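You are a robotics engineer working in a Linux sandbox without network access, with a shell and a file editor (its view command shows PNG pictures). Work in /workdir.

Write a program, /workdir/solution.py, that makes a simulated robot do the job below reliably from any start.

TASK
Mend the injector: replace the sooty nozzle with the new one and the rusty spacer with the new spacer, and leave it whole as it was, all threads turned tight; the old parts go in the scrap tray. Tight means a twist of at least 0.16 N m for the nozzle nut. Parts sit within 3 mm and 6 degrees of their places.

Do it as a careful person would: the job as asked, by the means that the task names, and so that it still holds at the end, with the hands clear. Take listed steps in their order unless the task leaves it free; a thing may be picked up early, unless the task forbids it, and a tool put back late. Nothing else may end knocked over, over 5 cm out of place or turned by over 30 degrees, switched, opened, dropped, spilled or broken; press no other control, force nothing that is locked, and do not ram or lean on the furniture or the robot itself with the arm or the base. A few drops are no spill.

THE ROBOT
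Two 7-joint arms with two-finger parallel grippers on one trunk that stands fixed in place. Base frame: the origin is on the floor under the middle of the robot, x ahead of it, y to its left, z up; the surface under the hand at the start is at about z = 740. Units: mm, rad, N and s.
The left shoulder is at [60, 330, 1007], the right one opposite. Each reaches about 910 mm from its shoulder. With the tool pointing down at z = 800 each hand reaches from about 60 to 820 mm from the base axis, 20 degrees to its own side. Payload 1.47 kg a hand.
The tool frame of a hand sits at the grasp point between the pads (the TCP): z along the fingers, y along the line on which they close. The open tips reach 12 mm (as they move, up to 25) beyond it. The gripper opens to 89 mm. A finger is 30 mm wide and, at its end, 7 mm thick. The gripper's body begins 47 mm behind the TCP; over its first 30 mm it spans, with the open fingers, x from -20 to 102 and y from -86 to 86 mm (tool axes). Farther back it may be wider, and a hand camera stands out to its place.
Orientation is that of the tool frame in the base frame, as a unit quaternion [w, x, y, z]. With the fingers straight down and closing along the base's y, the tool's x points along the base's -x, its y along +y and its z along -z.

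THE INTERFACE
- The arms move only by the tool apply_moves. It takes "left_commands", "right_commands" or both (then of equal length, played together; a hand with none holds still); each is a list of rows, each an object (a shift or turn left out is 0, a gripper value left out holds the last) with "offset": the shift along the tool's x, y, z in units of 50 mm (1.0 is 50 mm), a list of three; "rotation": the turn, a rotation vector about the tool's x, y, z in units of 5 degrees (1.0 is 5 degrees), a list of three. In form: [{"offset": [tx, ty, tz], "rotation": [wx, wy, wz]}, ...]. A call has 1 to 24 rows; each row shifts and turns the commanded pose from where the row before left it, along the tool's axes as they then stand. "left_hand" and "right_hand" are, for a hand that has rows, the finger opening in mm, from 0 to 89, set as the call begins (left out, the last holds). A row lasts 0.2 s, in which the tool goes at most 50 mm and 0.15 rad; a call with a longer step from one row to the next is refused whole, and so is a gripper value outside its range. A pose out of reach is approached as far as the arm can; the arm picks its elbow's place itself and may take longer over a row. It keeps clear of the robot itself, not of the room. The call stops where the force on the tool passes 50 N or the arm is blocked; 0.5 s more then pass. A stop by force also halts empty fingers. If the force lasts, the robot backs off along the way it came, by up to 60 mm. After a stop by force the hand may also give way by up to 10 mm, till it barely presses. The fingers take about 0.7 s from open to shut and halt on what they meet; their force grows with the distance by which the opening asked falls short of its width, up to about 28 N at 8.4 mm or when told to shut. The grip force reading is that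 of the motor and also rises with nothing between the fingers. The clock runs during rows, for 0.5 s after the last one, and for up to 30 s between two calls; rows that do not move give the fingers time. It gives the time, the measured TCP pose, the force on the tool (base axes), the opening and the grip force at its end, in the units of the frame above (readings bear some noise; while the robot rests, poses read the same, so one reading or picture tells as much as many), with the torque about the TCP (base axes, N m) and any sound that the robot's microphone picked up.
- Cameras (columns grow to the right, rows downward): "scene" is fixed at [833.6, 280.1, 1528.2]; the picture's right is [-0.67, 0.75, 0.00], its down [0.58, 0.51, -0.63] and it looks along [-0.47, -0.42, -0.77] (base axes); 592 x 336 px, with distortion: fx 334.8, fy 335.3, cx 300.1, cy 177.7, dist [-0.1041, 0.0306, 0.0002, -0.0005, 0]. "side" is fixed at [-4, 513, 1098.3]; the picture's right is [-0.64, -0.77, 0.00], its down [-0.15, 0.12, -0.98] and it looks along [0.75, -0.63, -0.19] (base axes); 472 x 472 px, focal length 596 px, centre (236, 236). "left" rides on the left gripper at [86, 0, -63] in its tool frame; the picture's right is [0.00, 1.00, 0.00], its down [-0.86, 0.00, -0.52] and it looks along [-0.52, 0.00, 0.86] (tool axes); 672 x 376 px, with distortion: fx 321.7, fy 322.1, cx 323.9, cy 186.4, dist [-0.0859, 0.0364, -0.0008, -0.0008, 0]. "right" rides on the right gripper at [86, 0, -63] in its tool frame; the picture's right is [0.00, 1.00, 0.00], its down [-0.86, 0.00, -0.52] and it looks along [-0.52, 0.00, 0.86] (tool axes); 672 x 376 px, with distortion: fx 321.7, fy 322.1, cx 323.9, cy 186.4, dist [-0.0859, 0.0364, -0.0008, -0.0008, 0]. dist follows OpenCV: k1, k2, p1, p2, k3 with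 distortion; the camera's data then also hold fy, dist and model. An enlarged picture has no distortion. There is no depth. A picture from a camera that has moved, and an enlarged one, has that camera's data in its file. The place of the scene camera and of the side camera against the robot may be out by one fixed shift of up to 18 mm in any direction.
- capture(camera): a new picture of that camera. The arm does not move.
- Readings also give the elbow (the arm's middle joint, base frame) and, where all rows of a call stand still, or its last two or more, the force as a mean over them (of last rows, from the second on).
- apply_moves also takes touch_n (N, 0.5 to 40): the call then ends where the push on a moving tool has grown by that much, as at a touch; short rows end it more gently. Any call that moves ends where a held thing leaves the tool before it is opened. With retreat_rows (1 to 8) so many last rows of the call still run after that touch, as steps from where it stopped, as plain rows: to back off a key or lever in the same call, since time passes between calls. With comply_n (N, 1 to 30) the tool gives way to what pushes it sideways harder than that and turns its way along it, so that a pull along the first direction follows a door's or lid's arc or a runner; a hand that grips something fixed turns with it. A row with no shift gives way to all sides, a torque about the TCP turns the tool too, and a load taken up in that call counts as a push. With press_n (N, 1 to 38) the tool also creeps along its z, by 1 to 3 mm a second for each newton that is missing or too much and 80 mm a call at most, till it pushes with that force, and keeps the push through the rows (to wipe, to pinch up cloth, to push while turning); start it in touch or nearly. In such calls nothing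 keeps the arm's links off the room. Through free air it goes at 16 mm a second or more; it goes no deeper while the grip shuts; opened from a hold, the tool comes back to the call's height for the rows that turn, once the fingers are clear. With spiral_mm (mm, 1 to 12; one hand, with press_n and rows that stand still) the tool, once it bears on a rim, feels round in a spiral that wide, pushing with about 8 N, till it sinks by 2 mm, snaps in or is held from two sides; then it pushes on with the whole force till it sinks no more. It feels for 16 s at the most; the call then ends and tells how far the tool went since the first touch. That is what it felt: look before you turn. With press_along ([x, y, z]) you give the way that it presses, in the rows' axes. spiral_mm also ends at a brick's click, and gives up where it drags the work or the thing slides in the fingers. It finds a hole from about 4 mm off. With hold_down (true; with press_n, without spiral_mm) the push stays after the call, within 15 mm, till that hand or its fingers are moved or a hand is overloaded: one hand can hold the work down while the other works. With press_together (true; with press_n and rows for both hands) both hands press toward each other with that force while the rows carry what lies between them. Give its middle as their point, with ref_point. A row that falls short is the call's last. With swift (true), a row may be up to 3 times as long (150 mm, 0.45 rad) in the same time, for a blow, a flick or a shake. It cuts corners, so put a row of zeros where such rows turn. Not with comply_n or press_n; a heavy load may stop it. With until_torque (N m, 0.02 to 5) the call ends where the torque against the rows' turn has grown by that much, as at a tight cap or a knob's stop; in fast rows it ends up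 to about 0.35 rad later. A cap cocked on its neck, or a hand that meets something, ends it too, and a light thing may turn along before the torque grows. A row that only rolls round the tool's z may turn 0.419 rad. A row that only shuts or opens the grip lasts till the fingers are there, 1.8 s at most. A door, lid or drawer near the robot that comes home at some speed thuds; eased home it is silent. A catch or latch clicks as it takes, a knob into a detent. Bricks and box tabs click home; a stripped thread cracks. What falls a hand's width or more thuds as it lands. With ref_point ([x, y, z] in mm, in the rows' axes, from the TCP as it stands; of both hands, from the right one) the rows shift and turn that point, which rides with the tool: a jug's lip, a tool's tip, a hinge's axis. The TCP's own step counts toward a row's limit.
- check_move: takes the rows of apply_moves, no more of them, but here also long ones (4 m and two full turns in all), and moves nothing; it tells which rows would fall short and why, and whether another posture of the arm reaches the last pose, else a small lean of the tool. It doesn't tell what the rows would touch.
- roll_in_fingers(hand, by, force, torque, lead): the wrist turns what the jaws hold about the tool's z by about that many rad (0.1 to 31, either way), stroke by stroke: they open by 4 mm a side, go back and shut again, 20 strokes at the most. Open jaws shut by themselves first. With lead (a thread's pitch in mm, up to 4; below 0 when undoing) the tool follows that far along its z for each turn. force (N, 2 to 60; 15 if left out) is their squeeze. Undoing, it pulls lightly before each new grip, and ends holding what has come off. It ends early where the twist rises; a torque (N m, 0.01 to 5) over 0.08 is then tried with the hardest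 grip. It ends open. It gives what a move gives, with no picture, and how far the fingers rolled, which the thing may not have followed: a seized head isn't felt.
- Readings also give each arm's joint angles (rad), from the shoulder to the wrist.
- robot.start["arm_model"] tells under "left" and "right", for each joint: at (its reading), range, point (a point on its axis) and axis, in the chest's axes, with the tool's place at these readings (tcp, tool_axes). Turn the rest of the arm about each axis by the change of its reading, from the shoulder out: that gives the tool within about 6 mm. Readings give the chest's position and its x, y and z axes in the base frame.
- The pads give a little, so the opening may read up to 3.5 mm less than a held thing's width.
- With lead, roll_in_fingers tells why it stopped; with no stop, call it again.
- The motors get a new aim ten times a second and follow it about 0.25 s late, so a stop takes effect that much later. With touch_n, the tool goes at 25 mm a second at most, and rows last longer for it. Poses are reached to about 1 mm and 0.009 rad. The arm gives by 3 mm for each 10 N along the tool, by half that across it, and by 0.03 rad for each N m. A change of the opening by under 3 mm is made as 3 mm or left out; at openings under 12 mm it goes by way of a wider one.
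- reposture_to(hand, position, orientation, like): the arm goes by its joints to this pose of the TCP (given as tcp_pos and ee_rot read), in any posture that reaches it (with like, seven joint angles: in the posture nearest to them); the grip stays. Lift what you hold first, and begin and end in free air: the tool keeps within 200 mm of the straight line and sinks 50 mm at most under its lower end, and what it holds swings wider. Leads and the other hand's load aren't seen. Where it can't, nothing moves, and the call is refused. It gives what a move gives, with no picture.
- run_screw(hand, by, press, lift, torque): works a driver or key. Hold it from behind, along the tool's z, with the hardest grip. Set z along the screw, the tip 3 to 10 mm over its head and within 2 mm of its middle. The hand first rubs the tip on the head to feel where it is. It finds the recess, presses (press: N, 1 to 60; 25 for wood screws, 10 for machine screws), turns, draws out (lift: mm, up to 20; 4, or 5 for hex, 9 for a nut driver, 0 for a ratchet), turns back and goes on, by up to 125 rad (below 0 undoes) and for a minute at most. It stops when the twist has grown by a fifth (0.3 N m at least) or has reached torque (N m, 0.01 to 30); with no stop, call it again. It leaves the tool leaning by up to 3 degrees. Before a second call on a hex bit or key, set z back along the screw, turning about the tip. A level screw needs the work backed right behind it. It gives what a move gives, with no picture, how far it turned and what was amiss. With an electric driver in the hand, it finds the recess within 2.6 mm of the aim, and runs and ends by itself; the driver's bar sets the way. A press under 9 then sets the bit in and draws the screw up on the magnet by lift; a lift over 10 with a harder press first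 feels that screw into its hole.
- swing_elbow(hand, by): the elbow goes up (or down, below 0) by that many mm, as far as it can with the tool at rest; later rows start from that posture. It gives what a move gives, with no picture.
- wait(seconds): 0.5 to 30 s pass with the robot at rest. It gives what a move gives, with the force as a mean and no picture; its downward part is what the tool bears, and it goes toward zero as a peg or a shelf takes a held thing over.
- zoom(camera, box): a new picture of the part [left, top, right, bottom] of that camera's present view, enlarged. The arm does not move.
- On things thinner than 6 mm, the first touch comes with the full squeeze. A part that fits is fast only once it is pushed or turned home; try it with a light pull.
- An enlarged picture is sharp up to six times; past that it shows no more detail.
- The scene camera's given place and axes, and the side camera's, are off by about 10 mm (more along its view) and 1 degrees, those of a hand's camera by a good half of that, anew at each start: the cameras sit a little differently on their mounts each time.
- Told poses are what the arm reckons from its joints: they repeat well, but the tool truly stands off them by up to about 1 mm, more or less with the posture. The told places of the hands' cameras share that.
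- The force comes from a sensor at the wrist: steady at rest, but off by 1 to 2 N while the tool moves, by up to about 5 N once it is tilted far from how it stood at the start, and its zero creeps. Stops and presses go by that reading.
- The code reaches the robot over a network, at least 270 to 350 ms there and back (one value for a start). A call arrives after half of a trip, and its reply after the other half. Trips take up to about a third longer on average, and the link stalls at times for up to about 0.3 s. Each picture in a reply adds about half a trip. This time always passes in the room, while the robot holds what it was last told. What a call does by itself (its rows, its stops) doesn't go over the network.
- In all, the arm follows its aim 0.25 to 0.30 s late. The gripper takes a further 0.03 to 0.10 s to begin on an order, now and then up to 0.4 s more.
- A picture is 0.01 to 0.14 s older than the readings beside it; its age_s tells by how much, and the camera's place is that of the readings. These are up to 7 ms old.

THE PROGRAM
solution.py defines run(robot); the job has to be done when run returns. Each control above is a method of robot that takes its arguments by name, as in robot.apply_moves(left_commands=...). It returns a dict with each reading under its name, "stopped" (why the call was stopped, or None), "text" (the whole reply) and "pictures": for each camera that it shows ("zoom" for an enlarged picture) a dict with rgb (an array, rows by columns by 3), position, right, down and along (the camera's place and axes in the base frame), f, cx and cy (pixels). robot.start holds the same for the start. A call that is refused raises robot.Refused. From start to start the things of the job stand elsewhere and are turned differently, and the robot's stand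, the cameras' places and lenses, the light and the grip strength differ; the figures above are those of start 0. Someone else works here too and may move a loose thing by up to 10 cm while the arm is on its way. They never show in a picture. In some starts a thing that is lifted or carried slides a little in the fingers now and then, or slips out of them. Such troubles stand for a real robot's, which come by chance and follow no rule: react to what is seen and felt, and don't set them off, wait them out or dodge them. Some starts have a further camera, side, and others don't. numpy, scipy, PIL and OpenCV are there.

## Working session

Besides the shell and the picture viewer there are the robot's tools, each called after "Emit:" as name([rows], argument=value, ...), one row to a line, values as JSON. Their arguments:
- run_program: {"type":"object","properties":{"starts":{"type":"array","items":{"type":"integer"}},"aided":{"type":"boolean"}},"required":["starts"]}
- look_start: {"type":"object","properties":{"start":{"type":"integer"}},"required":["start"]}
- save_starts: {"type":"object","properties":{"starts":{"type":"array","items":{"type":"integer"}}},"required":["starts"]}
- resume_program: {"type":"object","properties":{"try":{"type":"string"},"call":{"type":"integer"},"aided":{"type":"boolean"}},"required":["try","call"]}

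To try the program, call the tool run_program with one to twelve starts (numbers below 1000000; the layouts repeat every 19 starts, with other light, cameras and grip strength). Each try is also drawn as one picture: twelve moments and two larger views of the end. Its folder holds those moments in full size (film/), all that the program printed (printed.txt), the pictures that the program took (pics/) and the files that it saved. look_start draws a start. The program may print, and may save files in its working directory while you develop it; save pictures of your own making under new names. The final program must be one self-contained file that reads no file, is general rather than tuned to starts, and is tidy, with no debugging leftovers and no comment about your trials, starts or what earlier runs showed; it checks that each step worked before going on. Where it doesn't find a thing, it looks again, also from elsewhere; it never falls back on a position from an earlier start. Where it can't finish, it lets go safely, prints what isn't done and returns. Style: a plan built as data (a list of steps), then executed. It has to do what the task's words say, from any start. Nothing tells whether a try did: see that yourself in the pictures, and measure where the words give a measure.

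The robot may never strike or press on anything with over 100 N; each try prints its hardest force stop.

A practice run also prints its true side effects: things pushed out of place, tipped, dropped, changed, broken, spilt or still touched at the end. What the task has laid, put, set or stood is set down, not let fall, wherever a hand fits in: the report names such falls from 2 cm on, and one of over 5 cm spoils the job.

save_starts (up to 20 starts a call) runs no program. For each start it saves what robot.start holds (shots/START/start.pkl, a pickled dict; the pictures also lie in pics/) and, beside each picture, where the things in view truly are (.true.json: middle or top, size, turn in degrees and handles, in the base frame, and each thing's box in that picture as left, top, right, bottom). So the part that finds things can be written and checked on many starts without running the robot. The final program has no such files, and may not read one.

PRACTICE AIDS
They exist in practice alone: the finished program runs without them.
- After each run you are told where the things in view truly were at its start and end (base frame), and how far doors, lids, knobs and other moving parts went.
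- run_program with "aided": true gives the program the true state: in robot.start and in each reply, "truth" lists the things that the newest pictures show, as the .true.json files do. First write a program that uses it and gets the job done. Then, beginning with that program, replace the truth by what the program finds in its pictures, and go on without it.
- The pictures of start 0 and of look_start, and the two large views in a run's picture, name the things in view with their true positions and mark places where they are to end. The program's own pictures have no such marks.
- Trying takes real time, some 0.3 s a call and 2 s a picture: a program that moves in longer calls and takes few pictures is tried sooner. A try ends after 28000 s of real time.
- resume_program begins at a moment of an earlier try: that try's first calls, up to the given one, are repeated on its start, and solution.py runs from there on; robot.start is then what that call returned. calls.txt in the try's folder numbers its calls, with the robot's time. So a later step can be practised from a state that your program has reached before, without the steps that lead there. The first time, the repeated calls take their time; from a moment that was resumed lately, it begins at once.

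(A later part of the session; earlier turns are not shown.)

Emit:
run_program(starts=[1000,1001,1002,1003,1004,1005])

```text
start 1000: the program ran to its end; ended at 868 s after 313 calls; force stops 0; side effects: none; picture: runs/024_start1000/film.png
truly, at the start (base frame, mm): new spacer middle [279.0, 42.0, 746.0], turned 53.0 degrees; new nozzle middle [394.0, 99.0, 767.0], turned 29.0 degrees; nozzle nut middle [375.0, -30.0, 849.0], turned -90.0 degrees; sooty nozzle middle [375.0, -30.0, 874.0], turned -90.0 degrees; scrap tray top [405.0, -250.0, 744.0], turned -90.0 degrees; shaft pedestal middle [411.0, 331.0, 749.0], turned -96.0 degrees; exhaust rocker middle [301.0, 325.0, 747.0], turned -6.0 degrees; shaft nut middle [500.0, 340.0, 747.0], turned 90.0 degrees; scrap tray middle [405.0, -250.0, 755.0], turned -90.0 degrees; leaflet middle [739.0, 45.0, 873.0], turned -85.0 degrees
truly, at the end (base frame, mm): new spacer middle [375.0, -30.0, 841.0], turned 33.0 degrees; new nozzle middle [375.0, -30.0, 874.0], turned 20.0 degrees; nozzle nut middle [375.0, -30.0, 849.0], turned 107.0 degrees; sooty nozzle middle [437.0, -250.0, 771.0], turned -134.0 degrees; rusty spacer middle [373.0, -249.0, 750.0], turned -135.0 degrees; scrap tray top [405.0, -250.0, 744.0], turned -90.0 degrees; exhaust rocker middle [414.0, 416.0, 747.0], turned 7.0 degrees; scrap tray middle [405.0, -250.0, 755.0], turned -90.0 degrees; shaft pedestal middle [411.0, 331.0, 749.0], turned -96.0 degrees; exhaust rocker middle [299.0, 396.0, 747.0], turned 2.0 degrees; spacer spring middle [280.0, 465.0, 750.0], turned -90.0 degrees; shaft nut middle [500.0, 340.0, 747.0], turned 90.0 degrees; exhaust rocker middle [301.0, 325.0, 747.0], turned -6.0 degrees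; end collar middle [280.0, 540.0, 744.0], turned -90.0 degrees; inlet rocker middle [412.0, 666.0, 747.0], turned -2.0 degrees
The injector is mended and the old parts are in the scrap tray.

start 1001: the program ran to its end; ended at 891 s after 330 calls; force stops 0; side effects: none; picture: runs/024_start1001/film.png
truly, at the start (base frame, mm): new spacer middle [516.0, 32.0, 746.0], turned -97.0 degrees; new nozzle middle [272.0, 252.0, 767.0], turned -92.0 degrees; nozzle nut middle [375.0, -30.0, 849.0], turned -90.0 degrees; sooty nozzle middle [375.0, -30.0, 874.0], turned -90.0 degrees; scrap tray top [405.0, -250.0, 744.0], turned -90.0 degrees; shaft pedestal middle [411.0, 331.0, 749.0], turned -96.0 degrees; exhaust rocker middle [301.0, 325.0, 747.0], turned -6.0 degrees; scrap tray middle [405.0, -250.0, 755.0], turned -90.0 degrees; shaft nut middle [500.0, 340.0, 747.0], turned 90.0 degrees; exhaust rocker middle [299.0, 396.0, 747.0], turned 2.0 degrees
truly, at the end (base frame, mm): new spacer middle [375.0, -30.0, 841.0], turned -91.0 degrees; new nozzle middle [375.0, -30.0, 874.0], turned -119.0 degrees; nozzle nut middle [375.0, -30.0, 849.0], turned 90.0 degrees; sooty nozzle middle [437.0, -250.0, 771.0], turned -133.0 degrees; rusty spacer middle [374.0, -249.0, 750.0], turned -135.0 degrees; scrap tray top [405.0, -250.0, 744.0], turned -90.0 degrees; exhaust rocker middle [414.0, 416.0, 747.0], turned 7.0 degrees; scrap tray middle [405.0, -250.0, 755.0], turned -90.0 degrees; shaft pedestal middle [411.0, 331.0, 749.0], turned -96.0 degrees; exhaust rocker middle [299.0, 396.0, 747.0], turned 2.0 degrees; spacer spring middle [280.0, 465.0, 750.0], turned -90.0 degrees; shaft nut middle [500.0, 340.0, 747.0], turned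 90.0 degrees; exhaust rocker middle [301.0, 325.0, 747.0], turned -6.0 degrees; end collar middle [280.0, 540.0, 744.0], turned -90.0 degrees; inlet rocker middle [412.0, 666.0, 747.0], turned -2.0 degrees
The injector is mended and the old parts are in the scrap tray.

start 1002: the program ran to its end; ended at 924 s after 347 calls; force stops 0; side effects: none; picture: runs/024_start1002/film.png
truly, at the start (base frame, mm): new spacer middle [522.0, -63.0, 746.0], turned 0.0 degrees; new nozzle middle [344.0, -147.0, 767.0], turned -139.0 degrees; nozzle nut middle [375.0, -30.0, 849.0], turned -90.0 degrees; sooty nozzle middle [375.0, -30.0, 874.0], turned -90.0 degrees; scrap tray top [405.0, -250.0, 744.0], turned -90.0 degrees; scrap tray middle [405.0, -250.0, 755.0], turned -90.0 degrees; shaft pedestal middle [411.0, 331.0, 749.0], turned -96.0 degrees; exhaust rocker middle [301.0, 325.0, 747.0], turned -6.0 degrees
truly, at the end (base frame, mm): new spacer middle [375.0, -30.0, 841.0], turned 14.0 degrees; new nozzle middle [375.0, -30.0, 874.0], turned -13.0 degrees; nozzle nut middle [375.0, -30.0, 849.0], turned 103.0 degrees; sooty nozzle middle [439.0, -249.0, 771.0], turned -134.0 degrees; rusty spacer middle [375.0, -249.0, 750.0], turned -134.0 degrees; scrap tray top [405.0, -250.0, 744.0], turned -90.0 degrees; exhaust rocker middle [414.0, 416.0, 747.0], turned 7.0 degrees; scrap tray middle [405.0, -250.0, 755.0], turned -90.0 degrees; shaft pedestal middle [411.0, 331.0, 749.0], turned -96.0 degrees; exhaust rocker middle [299.0, 396.0, 747.0], turned 2.0 degrees; shaft nut middle [500.0, 340.0, 747.0], turned 90.0 degrees; exhaust rocker middle [301.0, 325.0, 747.0], turned -6.0 degrees
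fit: the fingers did not close on the nut
The injector is mended and the old parts are in the scrap tray.

start 1003: the program ran to its end; ended at 1024 s after 375 calls; force stops 0; side effects: none; picture: runs/024_start1003/film.png
truly, at the start (base frame, mm): new spacer middle [380.0, 60.0, 746.0], turned -26.0 degrees; new nozzle middle [493.0, -6.0, 767.0], turned 45.0 degrees; nozzle nut middle [375.0, -130.0, 849.0], turned -90.0 degrees; sooty nozzle middle [375.0, -130.0, 874.0], turned -90.0 degrees; scrap tray top [405.0, -350.0, 744.0], turned -90.0 degrees; shaft nut middle [500.0, 240.0, 747.0], turned 90.0 degrees; leaflet middle [687.0, -146.0, 873.0], turned -109.0 degrees; scrap tray middle [405.0, -350.0, 755.0], turned -90.0 degrees; shaft pedestal middle [411.0, 231.0, 749.0], turned -96.0 degrees; exhaust rocker middle [414.0, 316.0, 747.0], turned 7.0 degrees; exhaust rocker middle [301.0, 225.0, 747.0], turned -6.0 degrees
truly, at the end (base frame, mm): new spacer middle [375.0, -130.0, 841.0], turned -89.0 degrees; new nozzle middle [375.0, -130.0, 874.0], turned 104.0 degrees; nozzle nut middle [375.0, -130.0, 849.0], turned -82.0 degrees; sooty nozzle middle [438.0, -350.0, 771.0], turned -122.0 degrees; rusty spacer middle [373.0, -350.0, 750.0], turned -123.0 degrees; scrap tray top [405.0, -350.0, 744.0], turned -90.0 degrees; scrap tray middle [405.0, -350.0, 755.0], turned -90.0 degrees; exhaust rocker middle [414.0, 316.0, 747.0], turned 7.0 degrees; exhaust rocker middle [299.0, 296.0, 747.0], turned 2.0 degrees; shaft pedestal middle [411.0, 231.0, 749.0], turned -96.0 degrees; shaft nut middle [500.0, 240.0, 747.0], turned 90.0 degrees; exhaust rocker middle [301.0, 225.0, 747.0], turned -6.0 degrees
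fit: the new spacer slipped out of the fingers
fit: the new nozzle slipped out of the fingers
fit: the new nozzle slipped out of the fingers
The injector is mended and the old parts are in the scrap tray.

start 1004: the program ran to its end; ended at 902 s after 328 calls; force stops 0; side effects: none; picture: runs/024_start1004/film.png
truly, at the start (base frame, mm): new spacer middle [414.0, 50.0, 746.0], turned 43.0 degrees; new nozzle middle [536.0, -16.0, 767.0], turned -34.0 degrees; nozzle nut middle [425.0, -80.0, 849.0], turned -90.0 degrees; sooty nozzle middle [425.0, -80.0, 874.0], turned -90.0 degrees; scrap tray top [455.0, -300.0, 744.0], turned -90.0 degrees; scrap tray middle [455.0, -300.0, 755.0], turned -90.0 degrees
truly, at the end (base frame, mm): new spacer middle [425.0, -80.0, 841.0], turned 29.0 degrees; new nozzle middle [425.0, -80.0, 874.0], turned -33.0 degrees; nozzle nut middle [425.0, -80.0, 849.0], turned -71.0 degrees; sooty nozzle middle [488.0, -302.0, 771.0], turned -124.0 degrees; rusty spacer middle [424.0, -302.0, 750.0], turned -125.0 degrees; scrap tray top [455.0, -300.0, 744.0], turned -90.0 degrees; scrap tray middle [455.0, -300.0, 755.0], turned -90.0 degrees; spacer spring middle [330.0, 415.0, 750.0], turned -90.0 degrees; exhaust rocker middle [464.0, 366.0, 747.0], turned 7.0 degrees; end collar middle [330.0, 490.0, 744.0], turned -90.0 degrees; exhaust rocker middle [349.0, 346.0, 747.0], turned 2.0 degrees; shaft pedestal middle [461.0, 281.0, 749.0], turned -96.0 degrees; exhaust rocker middle [351.0, 275.0, 747.0], turned -6.0 degrees; inlet rocker middle [462.0, 615.0, 747.0], turned -2.0 degrees; inlet rocker middle [347.0, 635.0, 747.0], turned -5.0 degrees; shaft nut middle [550.0, 290.0, 747.0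], turned 90.0 degrees
The injector is mended and the old parts are in the scrap tray.

start 1005: the program ran to its end; ended at 935 s after 317 calls; force stops 0; side effects: none; picture: runs/024_start1005/film.png
truly, at the start (base frame, mm): new spacer middle [377.0, 210.0, 746.0], turned 77.0 degrees; new nozzle middle [298.0, 80.0, 767.0], turned -137.0 degrees; nozzle nut middle [375.0, -30.0, 849.0], turned -90.0 degrees; sooty nozzle middle [375.0, -30.0, 874.0], turned -90.0 degrees; scrap tray top [405.0, -250.0, 744.0], turned -90.0 degrees; scrap tray middle [405.0, -250.0, 755.0], turned -90.0 degrees; exhaust rocker middle [301.0, 325.0, 747.0], turned -6.0 degrees; shaft pedestal middle [411.0, 331.0, 749.0], turned -96.0 degrees
truly, at the end (base frame, mm): new spacer middle [375.0, -30.0, 841.0], turned 61.0 degrees; new nozzle middle [375.0, -30.0, 874.0], turned 173.0 degrees; nozzle nut middle [375.0, -30.0, 849.0], turned -71.0 degrees; sooty nozzle middle [437.0, -251.0, 771.0], turned -134.0 degrees; rusty spacer middle [373.0, -250.0, 750.0], turned -135.0 degrees; scrap tray top [405.0, -250.0, 744.0], turned -90.0 degrees; exhaust rocker middle [414.0, 416.0, 747.0], turned 7.0 degrees; scrap tray middle [405.0, -250.0, 755.0], turned -90.0 degrees; shaft pedestal middle [411.0, 331.0, 749.0], turned -96.0 degrees; exhaust rocker middle [299.0, 396.0, 747.0], turned 2.0 degrees; spacer spring middle [280.0, 465.0, 750.0], turned -90.0 degrees; shaft nut middle [500.0, 340.0, 747.0], turned 90.0 degrees; exhaust rocker middle [301.0, 325.0, 747.0], turned -6.0 degrees; end collar middle [280.0, 540.0, 744.0], turned -90.0 degrees; inlet rocker middle [412.0, 665.0, 747.0], turned -2.0 degrees
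The injector is mended and the old parts are in the scrap tray.
```

View /workdir/runs/024_start1002/film.png

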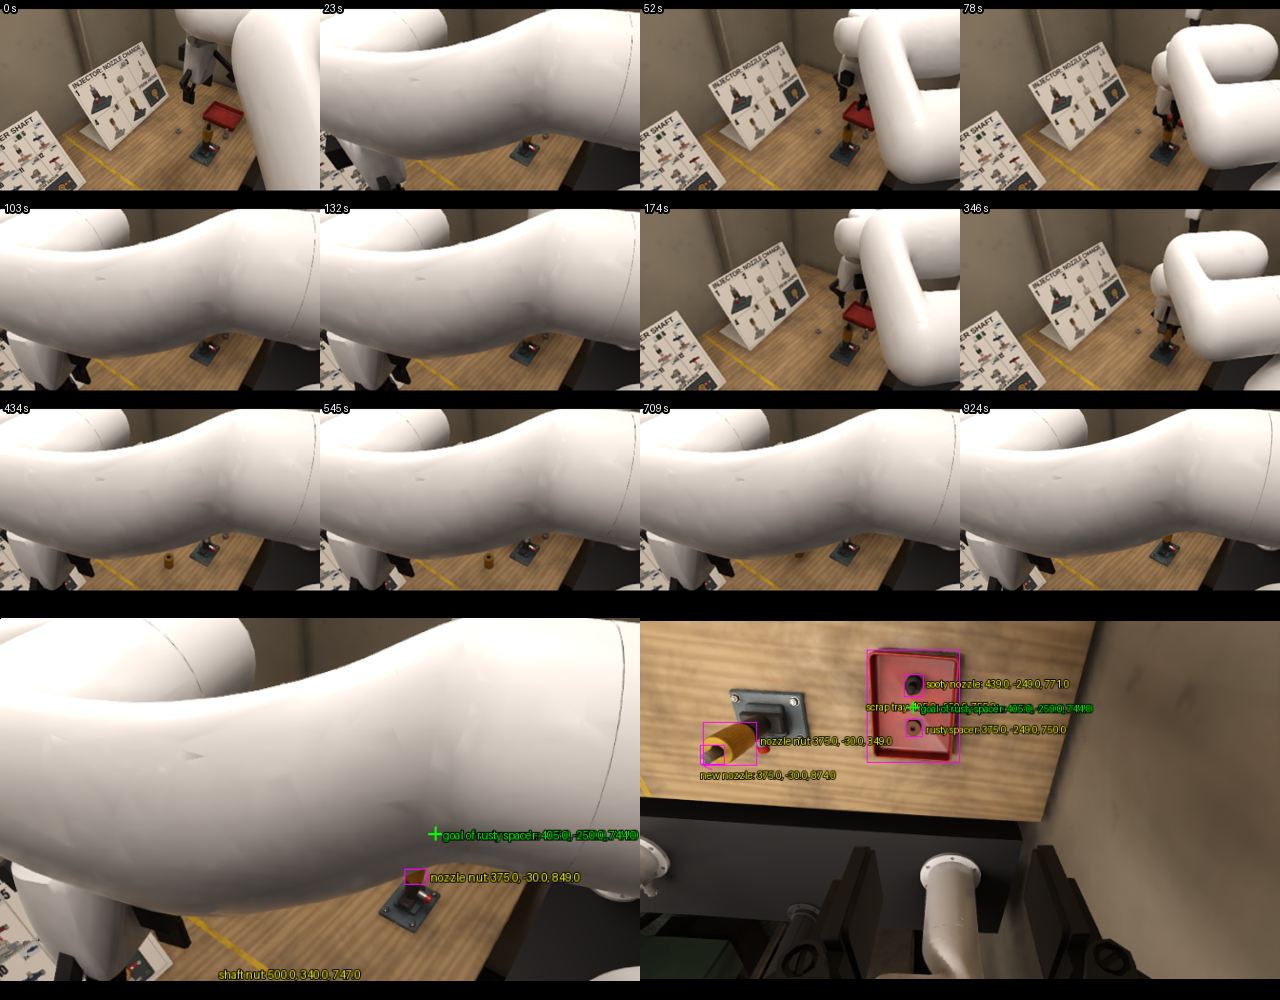

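```bash
cd /workdir && ls runs/024_start1002 | head; awk '$1>268 && $1<320' runs/024_start1002/calls.txt | cut -c1-120 | tr '\n' ';'; ls runs/024_start1002/pics | grep png | tail -14 | tr '\n' ' '; head -c 600 runs/024_start1002/printed.txt
```

```text
calls.txt
film
film.png
pics
printed.txt
solution.py
269 673.4 s reposture_to;270 673.7 s zoom;271 676.4 s reposture_to;272 676.8 s zoom;273 679.5 s reposture_to;274 679.8 s zoom;275 681.8 s apply_moves;276 683.8 s reposture_to;277 686.3 s reposture_to;278 686.6 s zoom;279 687.1 s zoom;280 689.8 s reposture_to;281 691.9 s reposture_to;282 692.2 s zoom;283 694.8 s apply_moves;284 697.4 s reposture_to;285 697.8 s zoom;286 700.0 s reposture_to;287 701.3 s apply_moves;288 706.9 s apply_moves;289 708.6 s apply_moves;290 708.9 s zoom;291 710.5 s apply_moves;292 714.4 s apply_moves;293 716.3 s apply_moves;294 717.5 s apply_moves;295 719.2 s apply_moves;296 727.3 s apply_moves;297 731.3 s apply_moves;298 731.7 s zoom;299 734.0 s apply_moves;300 734.3 s zoom;301 736.0 s apply_moves;302 738.3 s apply_moves;303 744.0 s apply_moves;304 746.2 s apply_moves;305 747.4 s apply_moves;306 749.3 s apply_moves;307 751.3 s apply_moves;308 752.6 s apply_moves;309 754.4 s reposture_to;310 756.2 s apply_moves;311 756.6 s zoom;312 759.4 s apply_moves;313 760.8 s apply_moves;314 763.1 s reposture_to;315 764.4 s reposture_to;316 766.6 s reposture_to;317 768.1 s reposture_to;318 769.6 s reposture_to;319 770.9 s reposture_to;316_zoom.png 320_zoom.png 321_zoom.png 324_zoom.png 327_zoom.png 332_zoom.png 341_zoom.png 343_zoom.png 355_zoom.png 376_zoom.png 384_zoom.png 387_zoom.png 389_zoom.png 392_zoom.png fit: the fingers did not close on the nut
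The injector is mended and the old parts are in the scrap tray.
```

```bash
cd /workdir && python - <<'E'
import glob,cv2,json,numpy as np
d='runs/024_start1002'
calls=[l.split() for l in open(d+'/calls.txt')]
zooms=[int(l[0]) for l in calls if l[-1]=='zoom']
files=sorted(glob.glob(d+'/pics/*_zoom.png'),key=lambda f:int(f.split('/')[-1].split('_')[0]))
ims=[]
for n,f in zip(zooms,files):
    if 250<n<292:
        j=json.load(open(f[:-3]+'json')); im=cv2.resize(cv2.imread(f),(448,252))
        e=np.array(j['position']); A=np.array([j['right'],j['down'],j['along']]); r=np.array([(336-j['cx'])/j['f'],(189-j['cy'])/j['f'],1])@A; p=e+r*(765-e[2])/r[2]
        cv2.putText(im,'%d mid %.0f %.0f'%(n,p[0],p[1]),(4,18),0,0.6,(0,255,255),2); ims.append(im)
ims+=[ims[0]*0]*(-len(ims)%4)
cv2.imwrite('view/a.png',np.vstack([np.hstack(ims[i:i+4]) for i in range(0,len(ims),4)]))
print([ (l[0],l[-1][:5]) for l in calls if 250<int(l[0])<270])
E
```

```text
[('251', 'apply'), ('252', 'apply'), ('253', 'repos'), ('254', 'zoom'), ('255', 'repos'), ('256', 'apply'), ('257', 'apply'), ('258', 'apply'), ('259', 'zoom'), ('260', 'apply'), ('261', 'apply'), ('262', 'apply'), ('263', 'apply'), ('264', 'apply'), ('265', 'wait'), ('266', 'apply'), ('267', 'apply'), ('268', 'apply'), ('269', 'repos')]
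```

View /workdir/view/a.png

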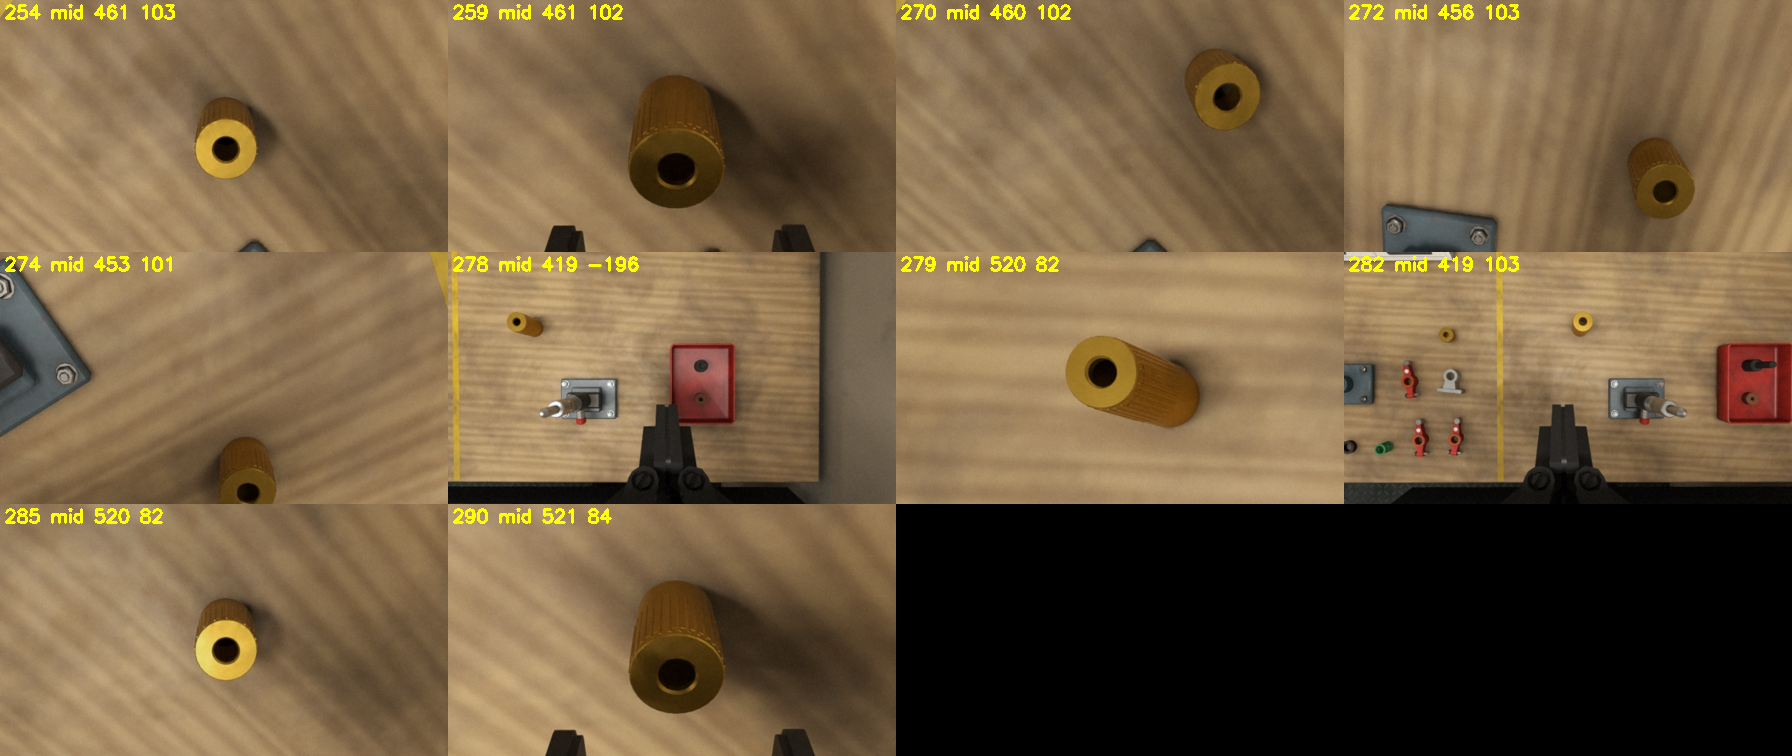

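Emit:
run_program(starts=[1006,1007,1008,1009,1010,1011])

```text
start 1006: the program ran to its end; ended at 915 s after 334 calls; force stops 0; side effects: none; picture: runs/025_start1006/film.png
truly, at the start (base frame, mm): new spacer middle [482.0, 267.0, 746.0], turned 21.0 degrees; new nozzle middle [373.0, -83.0, 767.0], turned 169.0 degrees; nozzle nut middle [475.0, -30.0, 849.0], turned -90.0 degrees; sooty nozzle middle [475.0, -30.0, 874.0], turned -90.0 degrees; scrap tray top [505.0, -250.0, 744.0], turned -90.0 degrees
truly, at the end (base frame, mm): new spacer middle [475.0, -30.0, 841.0], turned -56.0 degrees; new nozzle middle [475.0, -30.0, 874.0], turned 143.0 degrees; nozzle nut middle [475.0, -30.0, 849.0], turned -86.0 degrees; sooty nozzle middle [538.0, -250.0, 771.0], turned -126.0 degrees; rusty spacer middle [474.0, -250.0, 750.0], turned -127.0 degrees; scrap tray top [505.0, -250.0, 744.0], turned -90.0 degrees; spacer spring middle [380.0, 465.0, 750.0], turned -90.0 degrees; exhaust rocker middle [399.0, 396.0, 747.0], turned 2.0 degrees; scrap tray middle [505.0, -250.0, 755.0], turned -90.0 degrees; exhaust rocker middle [401.0, 325.0, 747.0], turned -6.0 degrees; end collar middle [380.0, 540.0, 744.0], turned -90.0 degrees; exhaust rocker middle [514.0, 416.0, 747.0], turned 7.0 degrees; shaft pedestal middle [511.0, 331.0, 749.0], turned -96.0 degrees; shaft nut middle [600.0, 340.0, 747.0], turned 90.0 degrees
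The injector is mended and the old parts are in the scrap tray.

start 1007: the program ran to its end; ended at 850 s after 311 calls; force stops 0; side effects: none; picture: runs/025_start1007/film.png
truly, at the start (base frame, mm): new spacer middle [579.0, -68.0, 746.0], turned 162.0 degrees; new nozzle middle [449.0, 122.0, 767.0], turned -9.0 degrees; nozzle nut middle [475.0, -30.0, 849.0], turned -90.0 degrees; sooty nozzle middle [475.0, -30.0, 874.0], turned -90.0 degrees; scrap tray top [505.0, -250.0, 744.0], turned -90.0 degrees; exhaust rocker middle [401.0, 325.0, 747.0], turned -6.0 degrees; scrap tray middle [505.0, -250.0, 755.0], turned -90.0 degrees; shaft pedestal middle [511.0, 331.0, 749.0], turned -96.0 degrees
truly, at the end (base frame, mm): new spacer middle [475.0, -30.0, 841.0], turned 171.0 degrees; new nozzle middle [475.0, -29.0, 874.0], turned -22.0 degrees; nozzle nut middle [475.0, -30.0, 849.0], turned 93.0 degrees; sooty nozzle middle [539.0, -251.0, 771.0], turned -126.0 degrees; rusty spacer middle [475.0, -250.0, 750.0], turned -126.0 degrees; scrap tray top [505.0, -250.0, 744.0], turned -90.0 degrees; spacer spring middle [380.0, 465.0, 750.0], turned -90.0 degrees; exhaust rocker middle [399.0, 396.0, 747.0], turned 2.0 degrees; scrap tray middle [505.0, -250.0, 755.0], turned -90.0 degrees; exhaust rocker middle [514.0, 416.0, 747.0], turned 7.0 degrees; exhaust rocker middle [401.0, 325.0, 747.0], turned -6.0 degrees; end collar middle [380.0, 540.0, 744.0], turned -90.0 degrees; shaft pedestal middle [511.0, 331.0, 749.0], turned -96.0 degrees; shaft nut middle [600.0, 340.0, 747.0], turned 90.0 degrees
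The injector is mended and the old parts are in the scrap tray.

start 1008: the program ran to its end; ended at 918 s after 347 calls; force stops 0; side effects: none; picture: runs/025_start1008/film.png
truly, at the start (base frame, mm): new spacer middle [464.0, -81.0, 746.0], turned -2.0 degrees; new nozzle middle [523.0, 173.0, 767.0], turned 27.0 degrees; nozzle nut middle [575.0, -30.0, 849.0], turned -90.0 degrees; sooty nozzle middle [575.0, -30.0, 874.0], turned -90.0 degrees; scrap tray top [605.0, -250.0, 744.0], turned -90.0 degrees; scrap tray middle [605.0, -250.0, 755.0], turned -90.0 degrees
truly, at the end (base frame, mm): new spacer middle [575.0, -30.0, 841.0], turned -158.0 degrees; new nozzle middle [575.0, -29.0, 874.0], turned 11.0 degrees; nozzle nut middle [575.0, -30.0, 849.0], turned -78.0 degrees; sooty nozzle middle [638.0, -248.0, 771.0], turned -120.0 degrees; rusty spacer middle [574.0, -249.0, 750.0], turned -121.0 degrees; scrap tray top [605.0, -250.0, 744.0], turned -90.0 degrees; spacer spring middle [480.0, 465.0, 750.0], turned -90.0 degrees; exhaust rocker middle [499.0, 396.0, 747.0], turned 2.0 degrees; end collar middle [480.0, 540.0, 744.0], turned -90.0 degrees; exhaust rocker middle [501.0, 325.0, 747.0], turned -6.0 degrees; scrap tray middle [605.0, -250.0, 755.0], turned -90.0 degrees; exhaust rocker middle [614.0, 416.0, 747.0], turned 7.0 degrees; shaft pedestal middle [611.0, 331.0, 749.0], turned -96.0 degrees
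fit: the new spacer is no longer as it was seen
The injector is mended and the old parts are in the scrap tray.

start 1009: the program ran to its end; ended at 840 s after 325 calls; force stops 0; side effects: none; picture: runs/025_start1009/film.png
truly, at the start (base frame, mm): new spacer middle [533.0, 142.0, 746.0], turned 90.0 degrees; new nozzle middle [296.0, 152.0, 767.0], turned 21.0 degrees; nozzle nut middle [425.0, -30.0, 849.0], turned -90.0 degrees; sooty nozzle middle [425.0, -30.0, 874.0], turned -90.0 degrees; scrap tray top [455.0, -250.0, 744.0], turned -90.0 degrees; scrap tray middle [455.0, -250.0, 755.0], turned -90.0 degrees; exhaust rocker middle [351.0, 325.0, 747.0], turned -6.0 degrees; shaft pedestal middle [461.0, 331.0, 749.0], turned -96.0 degrees; exhaust rocker middle [349.0, 396.0, 747.0], turned 2.0 degrees
truly, at the end (base frame, mm): new spacer middle [425.0, -30.0, 841.0], turned 67.0 degrees; new nozzle middle [425.0, -30.0, 874.0], turned -4.0 degrees; nozzle nut middle [425.0, -30.0, 849.0], turned -84.0 degrees; sooty nozzle middle [487.0, -248.0, 771.0], turned -133.0 degrees; rusty spacer middle [424.0, -249.0, 750.0], turned -134.0 degrees; scrap tray top [455.0, -250.0, 744.0], turned -90.0 degrees; scrap tray middle [455.0, -250.0, 755.0], turned -90.0 degrees; spacer spring middle [330.0, 465.0, 750.0], turned -90.0 degrees; exhaust rocker middle [464.0, 416.0, 747.0], turned 7.0 degrees; exhaust rocker middle [349.0, 396.0, 747.0], turned 2.0 degrees; shaft pedestal middle [461.0, 331.0, 749.0], turned -96.0 degrees; exhaust rocker middle [351.0, 325.0, 747.0], turned -6.0 degrees; end collar middle [330.0, 540.0, 744.0], turned -90.0 degrees; shaft nut middle [550.0, 340.0, 747.0], turned 90.0 degrees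; inlet rocker middle [462.0, 666.0, 747.0], turned -2.0 degrees
The injector is mended and the old parts are in the scrap tray.

start 1010: the program ran to its end; ended at 907 s after 338 calls; force stops 0; side effects: none; picture: runs/025_start1010/film.png
truly, at the start (base frame, mm): new spacer middle [468.0, 62.0, 746.0], turned 132.0 degrees; new nozzle middle [461.0, 220.0, 767.0], turned -17.0 degrees; nozzle nut middle [375.0, -30.0, 849.0], turned -90.0 degrees; sooty nozzle middle [375.0, -30.0, 874.0], turned -90.0 degrees; scrap tray top [405.0, -250.0, 744.0], turned -90.0 degrees; shaft pedestal middle [411.0, 331.0, 749.0], turned -96.0 degrees; scrap tray middle [405.0, -250.0, 755.0], turned -90.0 degrees; exhaust rocker middle [301.0, 325.0, 747.0], turned -6.0 degrees; leaflet middle [663.0, -111.0, 873.0], turned -71.0 degrees; shaft nut middle [500.0, 340.0, 747.0], turned 90.0 degrees; exhaust rocker middle [299.0, 396.0, 747.0], turned 2.0 degrees
truly, at the end (base frame, mm): new spacer middle [375.0, -30.0, 841.0], turned -5.0 degrees; new nozzle middle [375.0, -30.0, 874.0], turned -50.0 degrees; nozzle nut middle [375.0, -30.0, 849.0], turned -93.0 degrees; sooty nozzle middle [438.0, -251.0, 771.0], turned -134.0 degrees; rusty spacer middle [374.0, -251.0, 750.0], turned -135.0 degrees; scrap tray top [405.0, -250.0, 744.0], turned -90.0 degrees; exhaust rocker middle [414.0, 416.0, 747.0], turned 7.0 degrees; scrap tray middle [405.0, -250.0, 755.0], turned -90.0 degrees; shaft pedestal middle [411.0, 331.0, 749.0], turned -96.0 degrees; exhaust rocker middle [299.0, 396.0, 747.0], turned 2.0 degrees; spacer spring middle [280.0, 465.0, 750.0], turned -90.0 degrees; shaft nut middle [500.0, 340.0, 747.0], turned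 90.0 degrees; exhaust rocker middle [301.0, 325.0, 747.0], turned -6.0 degrees; end collar middle [280.0, 540.0, 744.0], turned -90.0 degrees; leaflet middle [663.0, -111.0, 873.0], turned -71.0 degrees; inlet rocker middle [412.0, 666.0, 747.0], turned -2.0 degrees
The injector is mended and the old parts are in the scrap tray.

start 1011: the program ran to its end; ended at 1039 s after 368 calls; force stops 0; side effects: none; picture: runs/025_start1011/film.png
truly, at the start (base frame, mm): new spacer middle [376.0, 82.0, 746.0], turned 8.0 degrees; new nozzle middle [438.0, -96.0, 767.0], turned 153.0 degrees; nozzle nut middle [375.0, -30.0, 849.0], turned -90.0 degrees; sooty nozzle middle [375.0, -30.0, 874.0], turned -90.0 degrees; scrap tray top [514.0, 57.0, 744.0], turned -82.0 degrees; exhaust rocker middle [301.0, 325.0, 747.0], turned -6.0 degrees; shaft pedestal middle [411.0, 331.0, 749.0], turned -96.0 degrees
truly, at the end (base frame, mm): new spacer middle [375.0, -30.0, 841.0], turned -25.0 degrees; new nozzle middle [375.0, -30.0, 874.0], turned -139.0 degrees; nozzle nut middle [375.0, -30.0, 849.0], turned -91.0 degrees; sooty nozzle middle [547.0, 62.0, 771.0], turned -125.0 degrees; rusty spacer middle [483.0, 51.0, 750.0], turned -125.0 degrees; scrap tray top [514.0, 57.0, 744.0], turned -82.0 degrees; exhaust rocker middle [414.0, 416.0, 747.0], turned 7.0 degrees; shaft pedestal middle [411.0, 331.0, 749.0], turned -96.0 degrees; exhaust rocker middle [299.0, 396.0, 747.0], turned 2.0 degrees; spacer spring middle [280.0, 465.0, 750.0], turned -90.0 degrees; shaft nut middle [500.0, 340.0, 747.0], turned 90.0 degrees; exhaust rocker middle [301.0, 325.0, 747.0], turned -6.0 degrees; end collar middle [280.0, 540.0, 744.0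], turned -90.0 degrees; inlet rocker middle [412.0, 665.0, 747.0], turned -2.0 degrees
take_nut_off: the nut did not come to rest where it should
fit: the new spacer is no longer as it was seen
The injector is mended and the old parts are in the scrap tray.
```

```bash
cd /workdir && md5sum solution.py runs/02[45]_*/solution.py | awk '{print $1}' | sort | uniq -c && cat > dev/ends.py <<'E'
import sys,glob,cv2,numpy as np
ims=[]
for d in sorted(sum((glob.glob('/workdir/runs/'+p) for p in sys.argv[1:]),[])):
    im=cv2.imread(d+'/film.png'); h,w=im.shape[:2]
    im=cv2.resize(im[600:,:],(940,int((h-600)*940/w)),interpolation=cv2.INTER_AREA)
    cv2.putText(im,d.split('_start')[-1],(6,30),0,0.9,(0,255,255),2); ims.append(cv2.resize(im,(940,294)))
ims+=[ims[0]*0]*(len(ims)%2)
cv2.imwrite('/workdir/view/a.png',np.vstack([np.hstack(ims[i:i+2]) for i in range(0,len(ims),2)]))
E
python dev/ends.py '024_*' '025_*'
```

```text
     13 27b36462db6a06506421d1a80ba9200d
```

View /workdir/view/a.png

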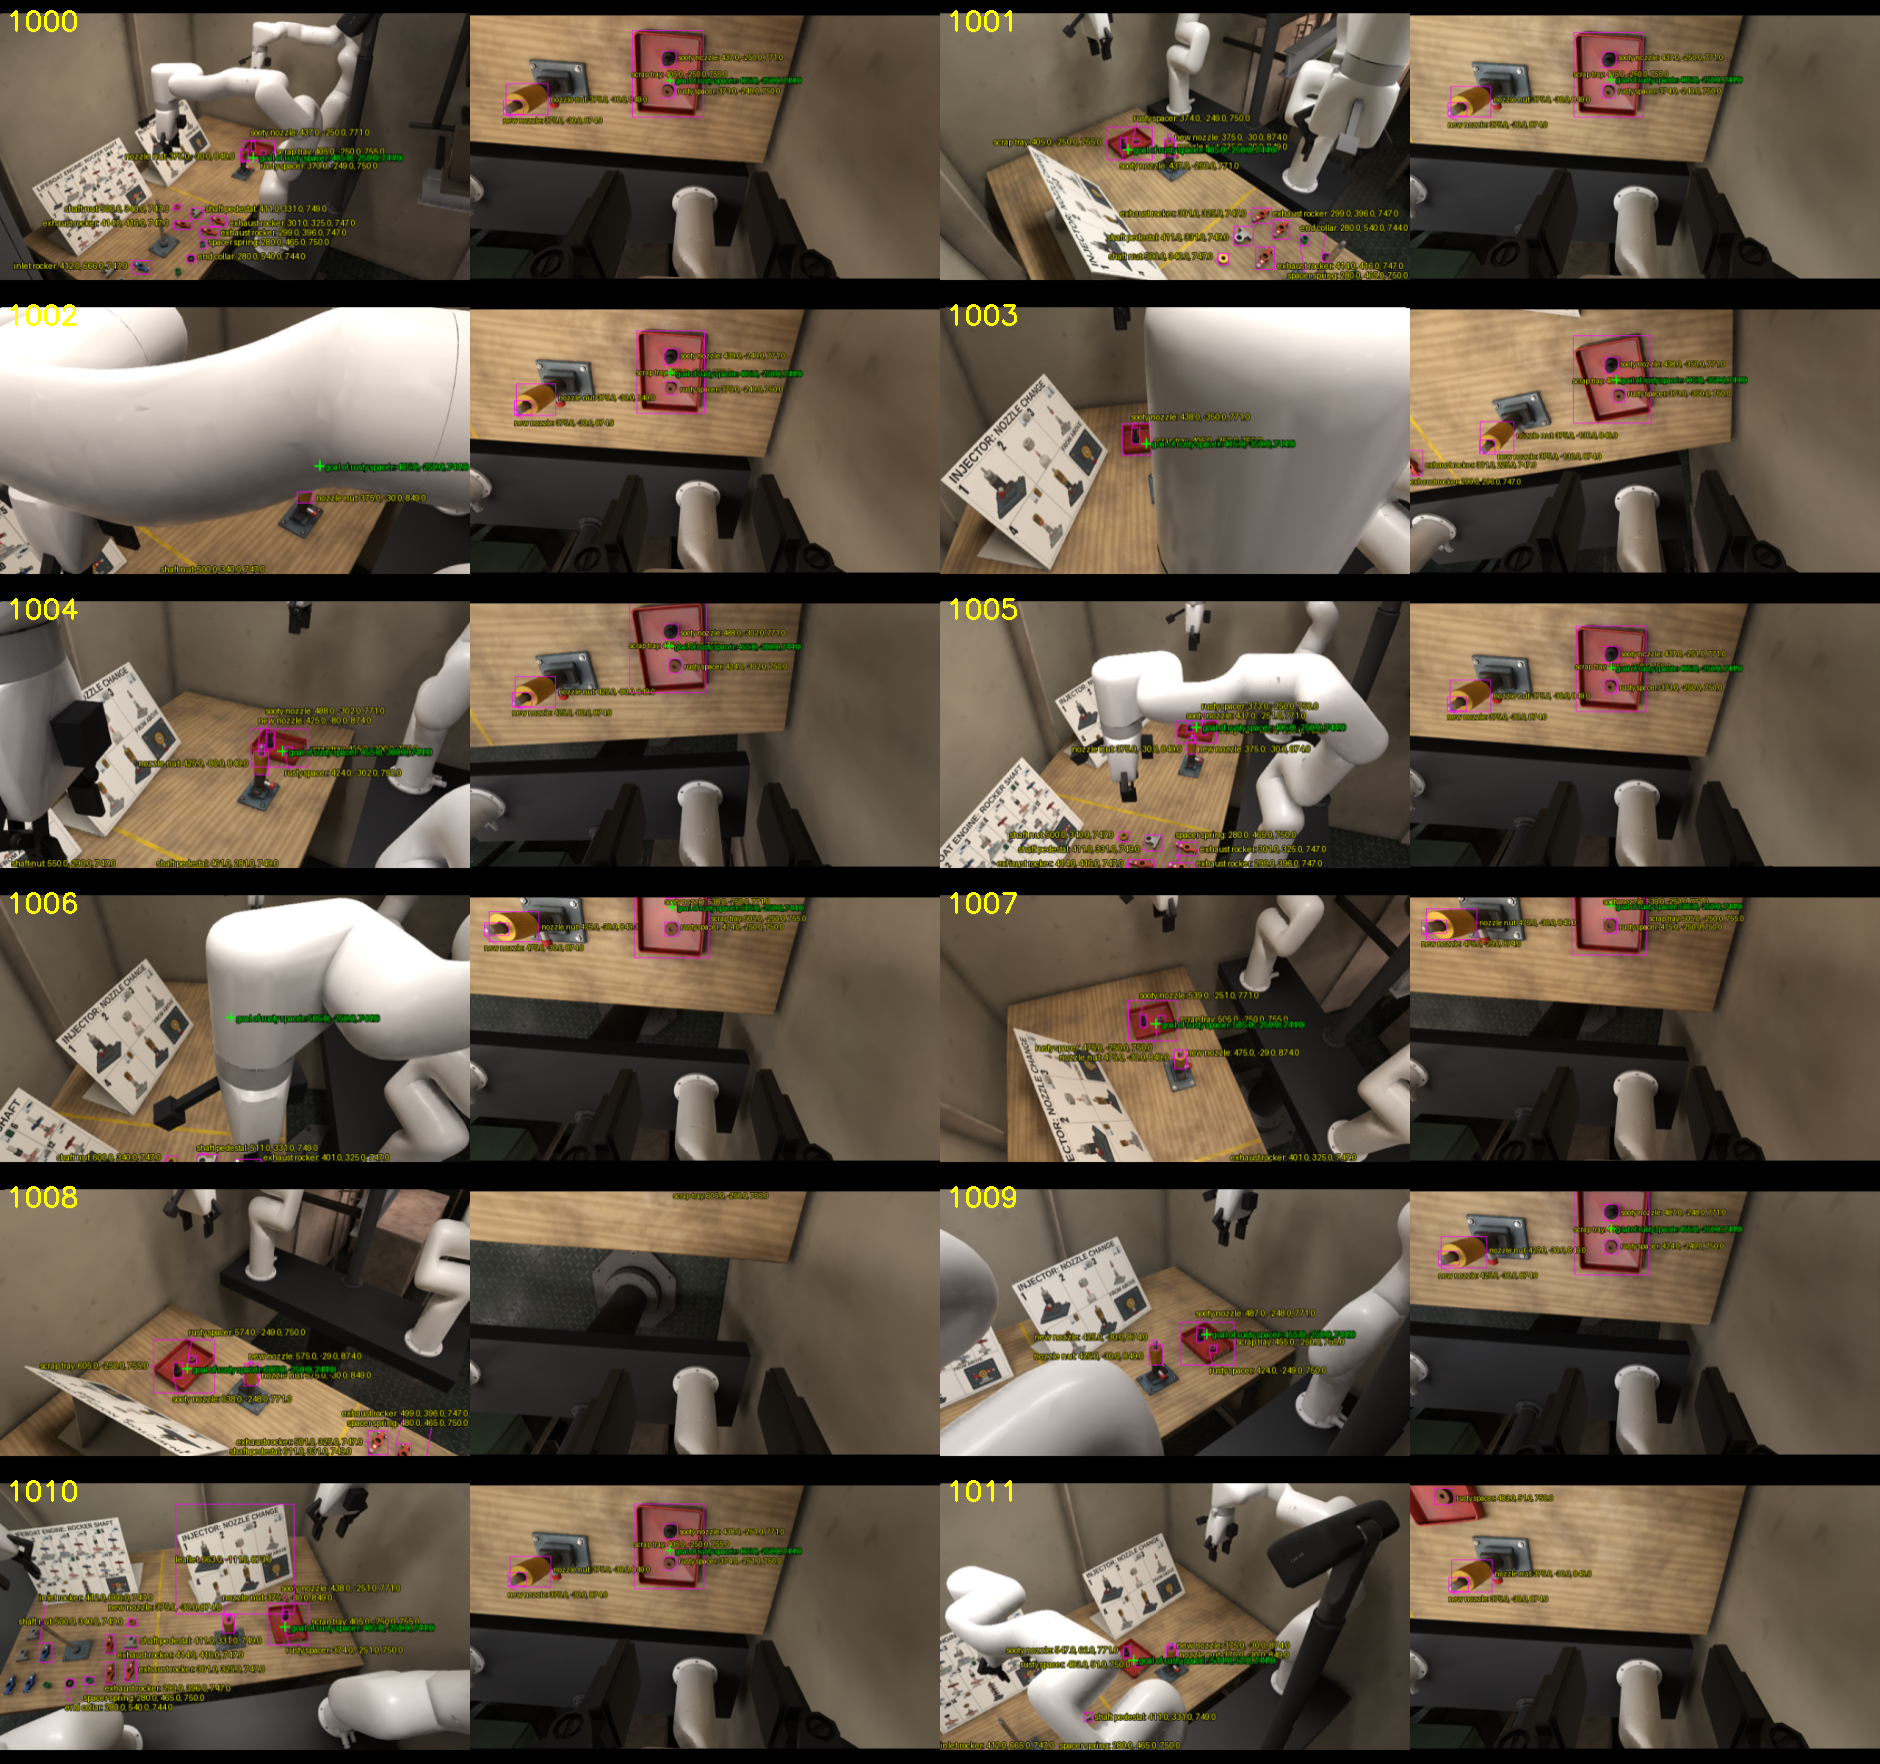

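```bash
cd /workdir && md5sum solution.py && wc -l solution.py && ls
```

```text
27b36462db6a06506421d1a80ba9200d  solution.py
1507 solution.py
dev
pics
runs
shots
solution.py
start0
view
```

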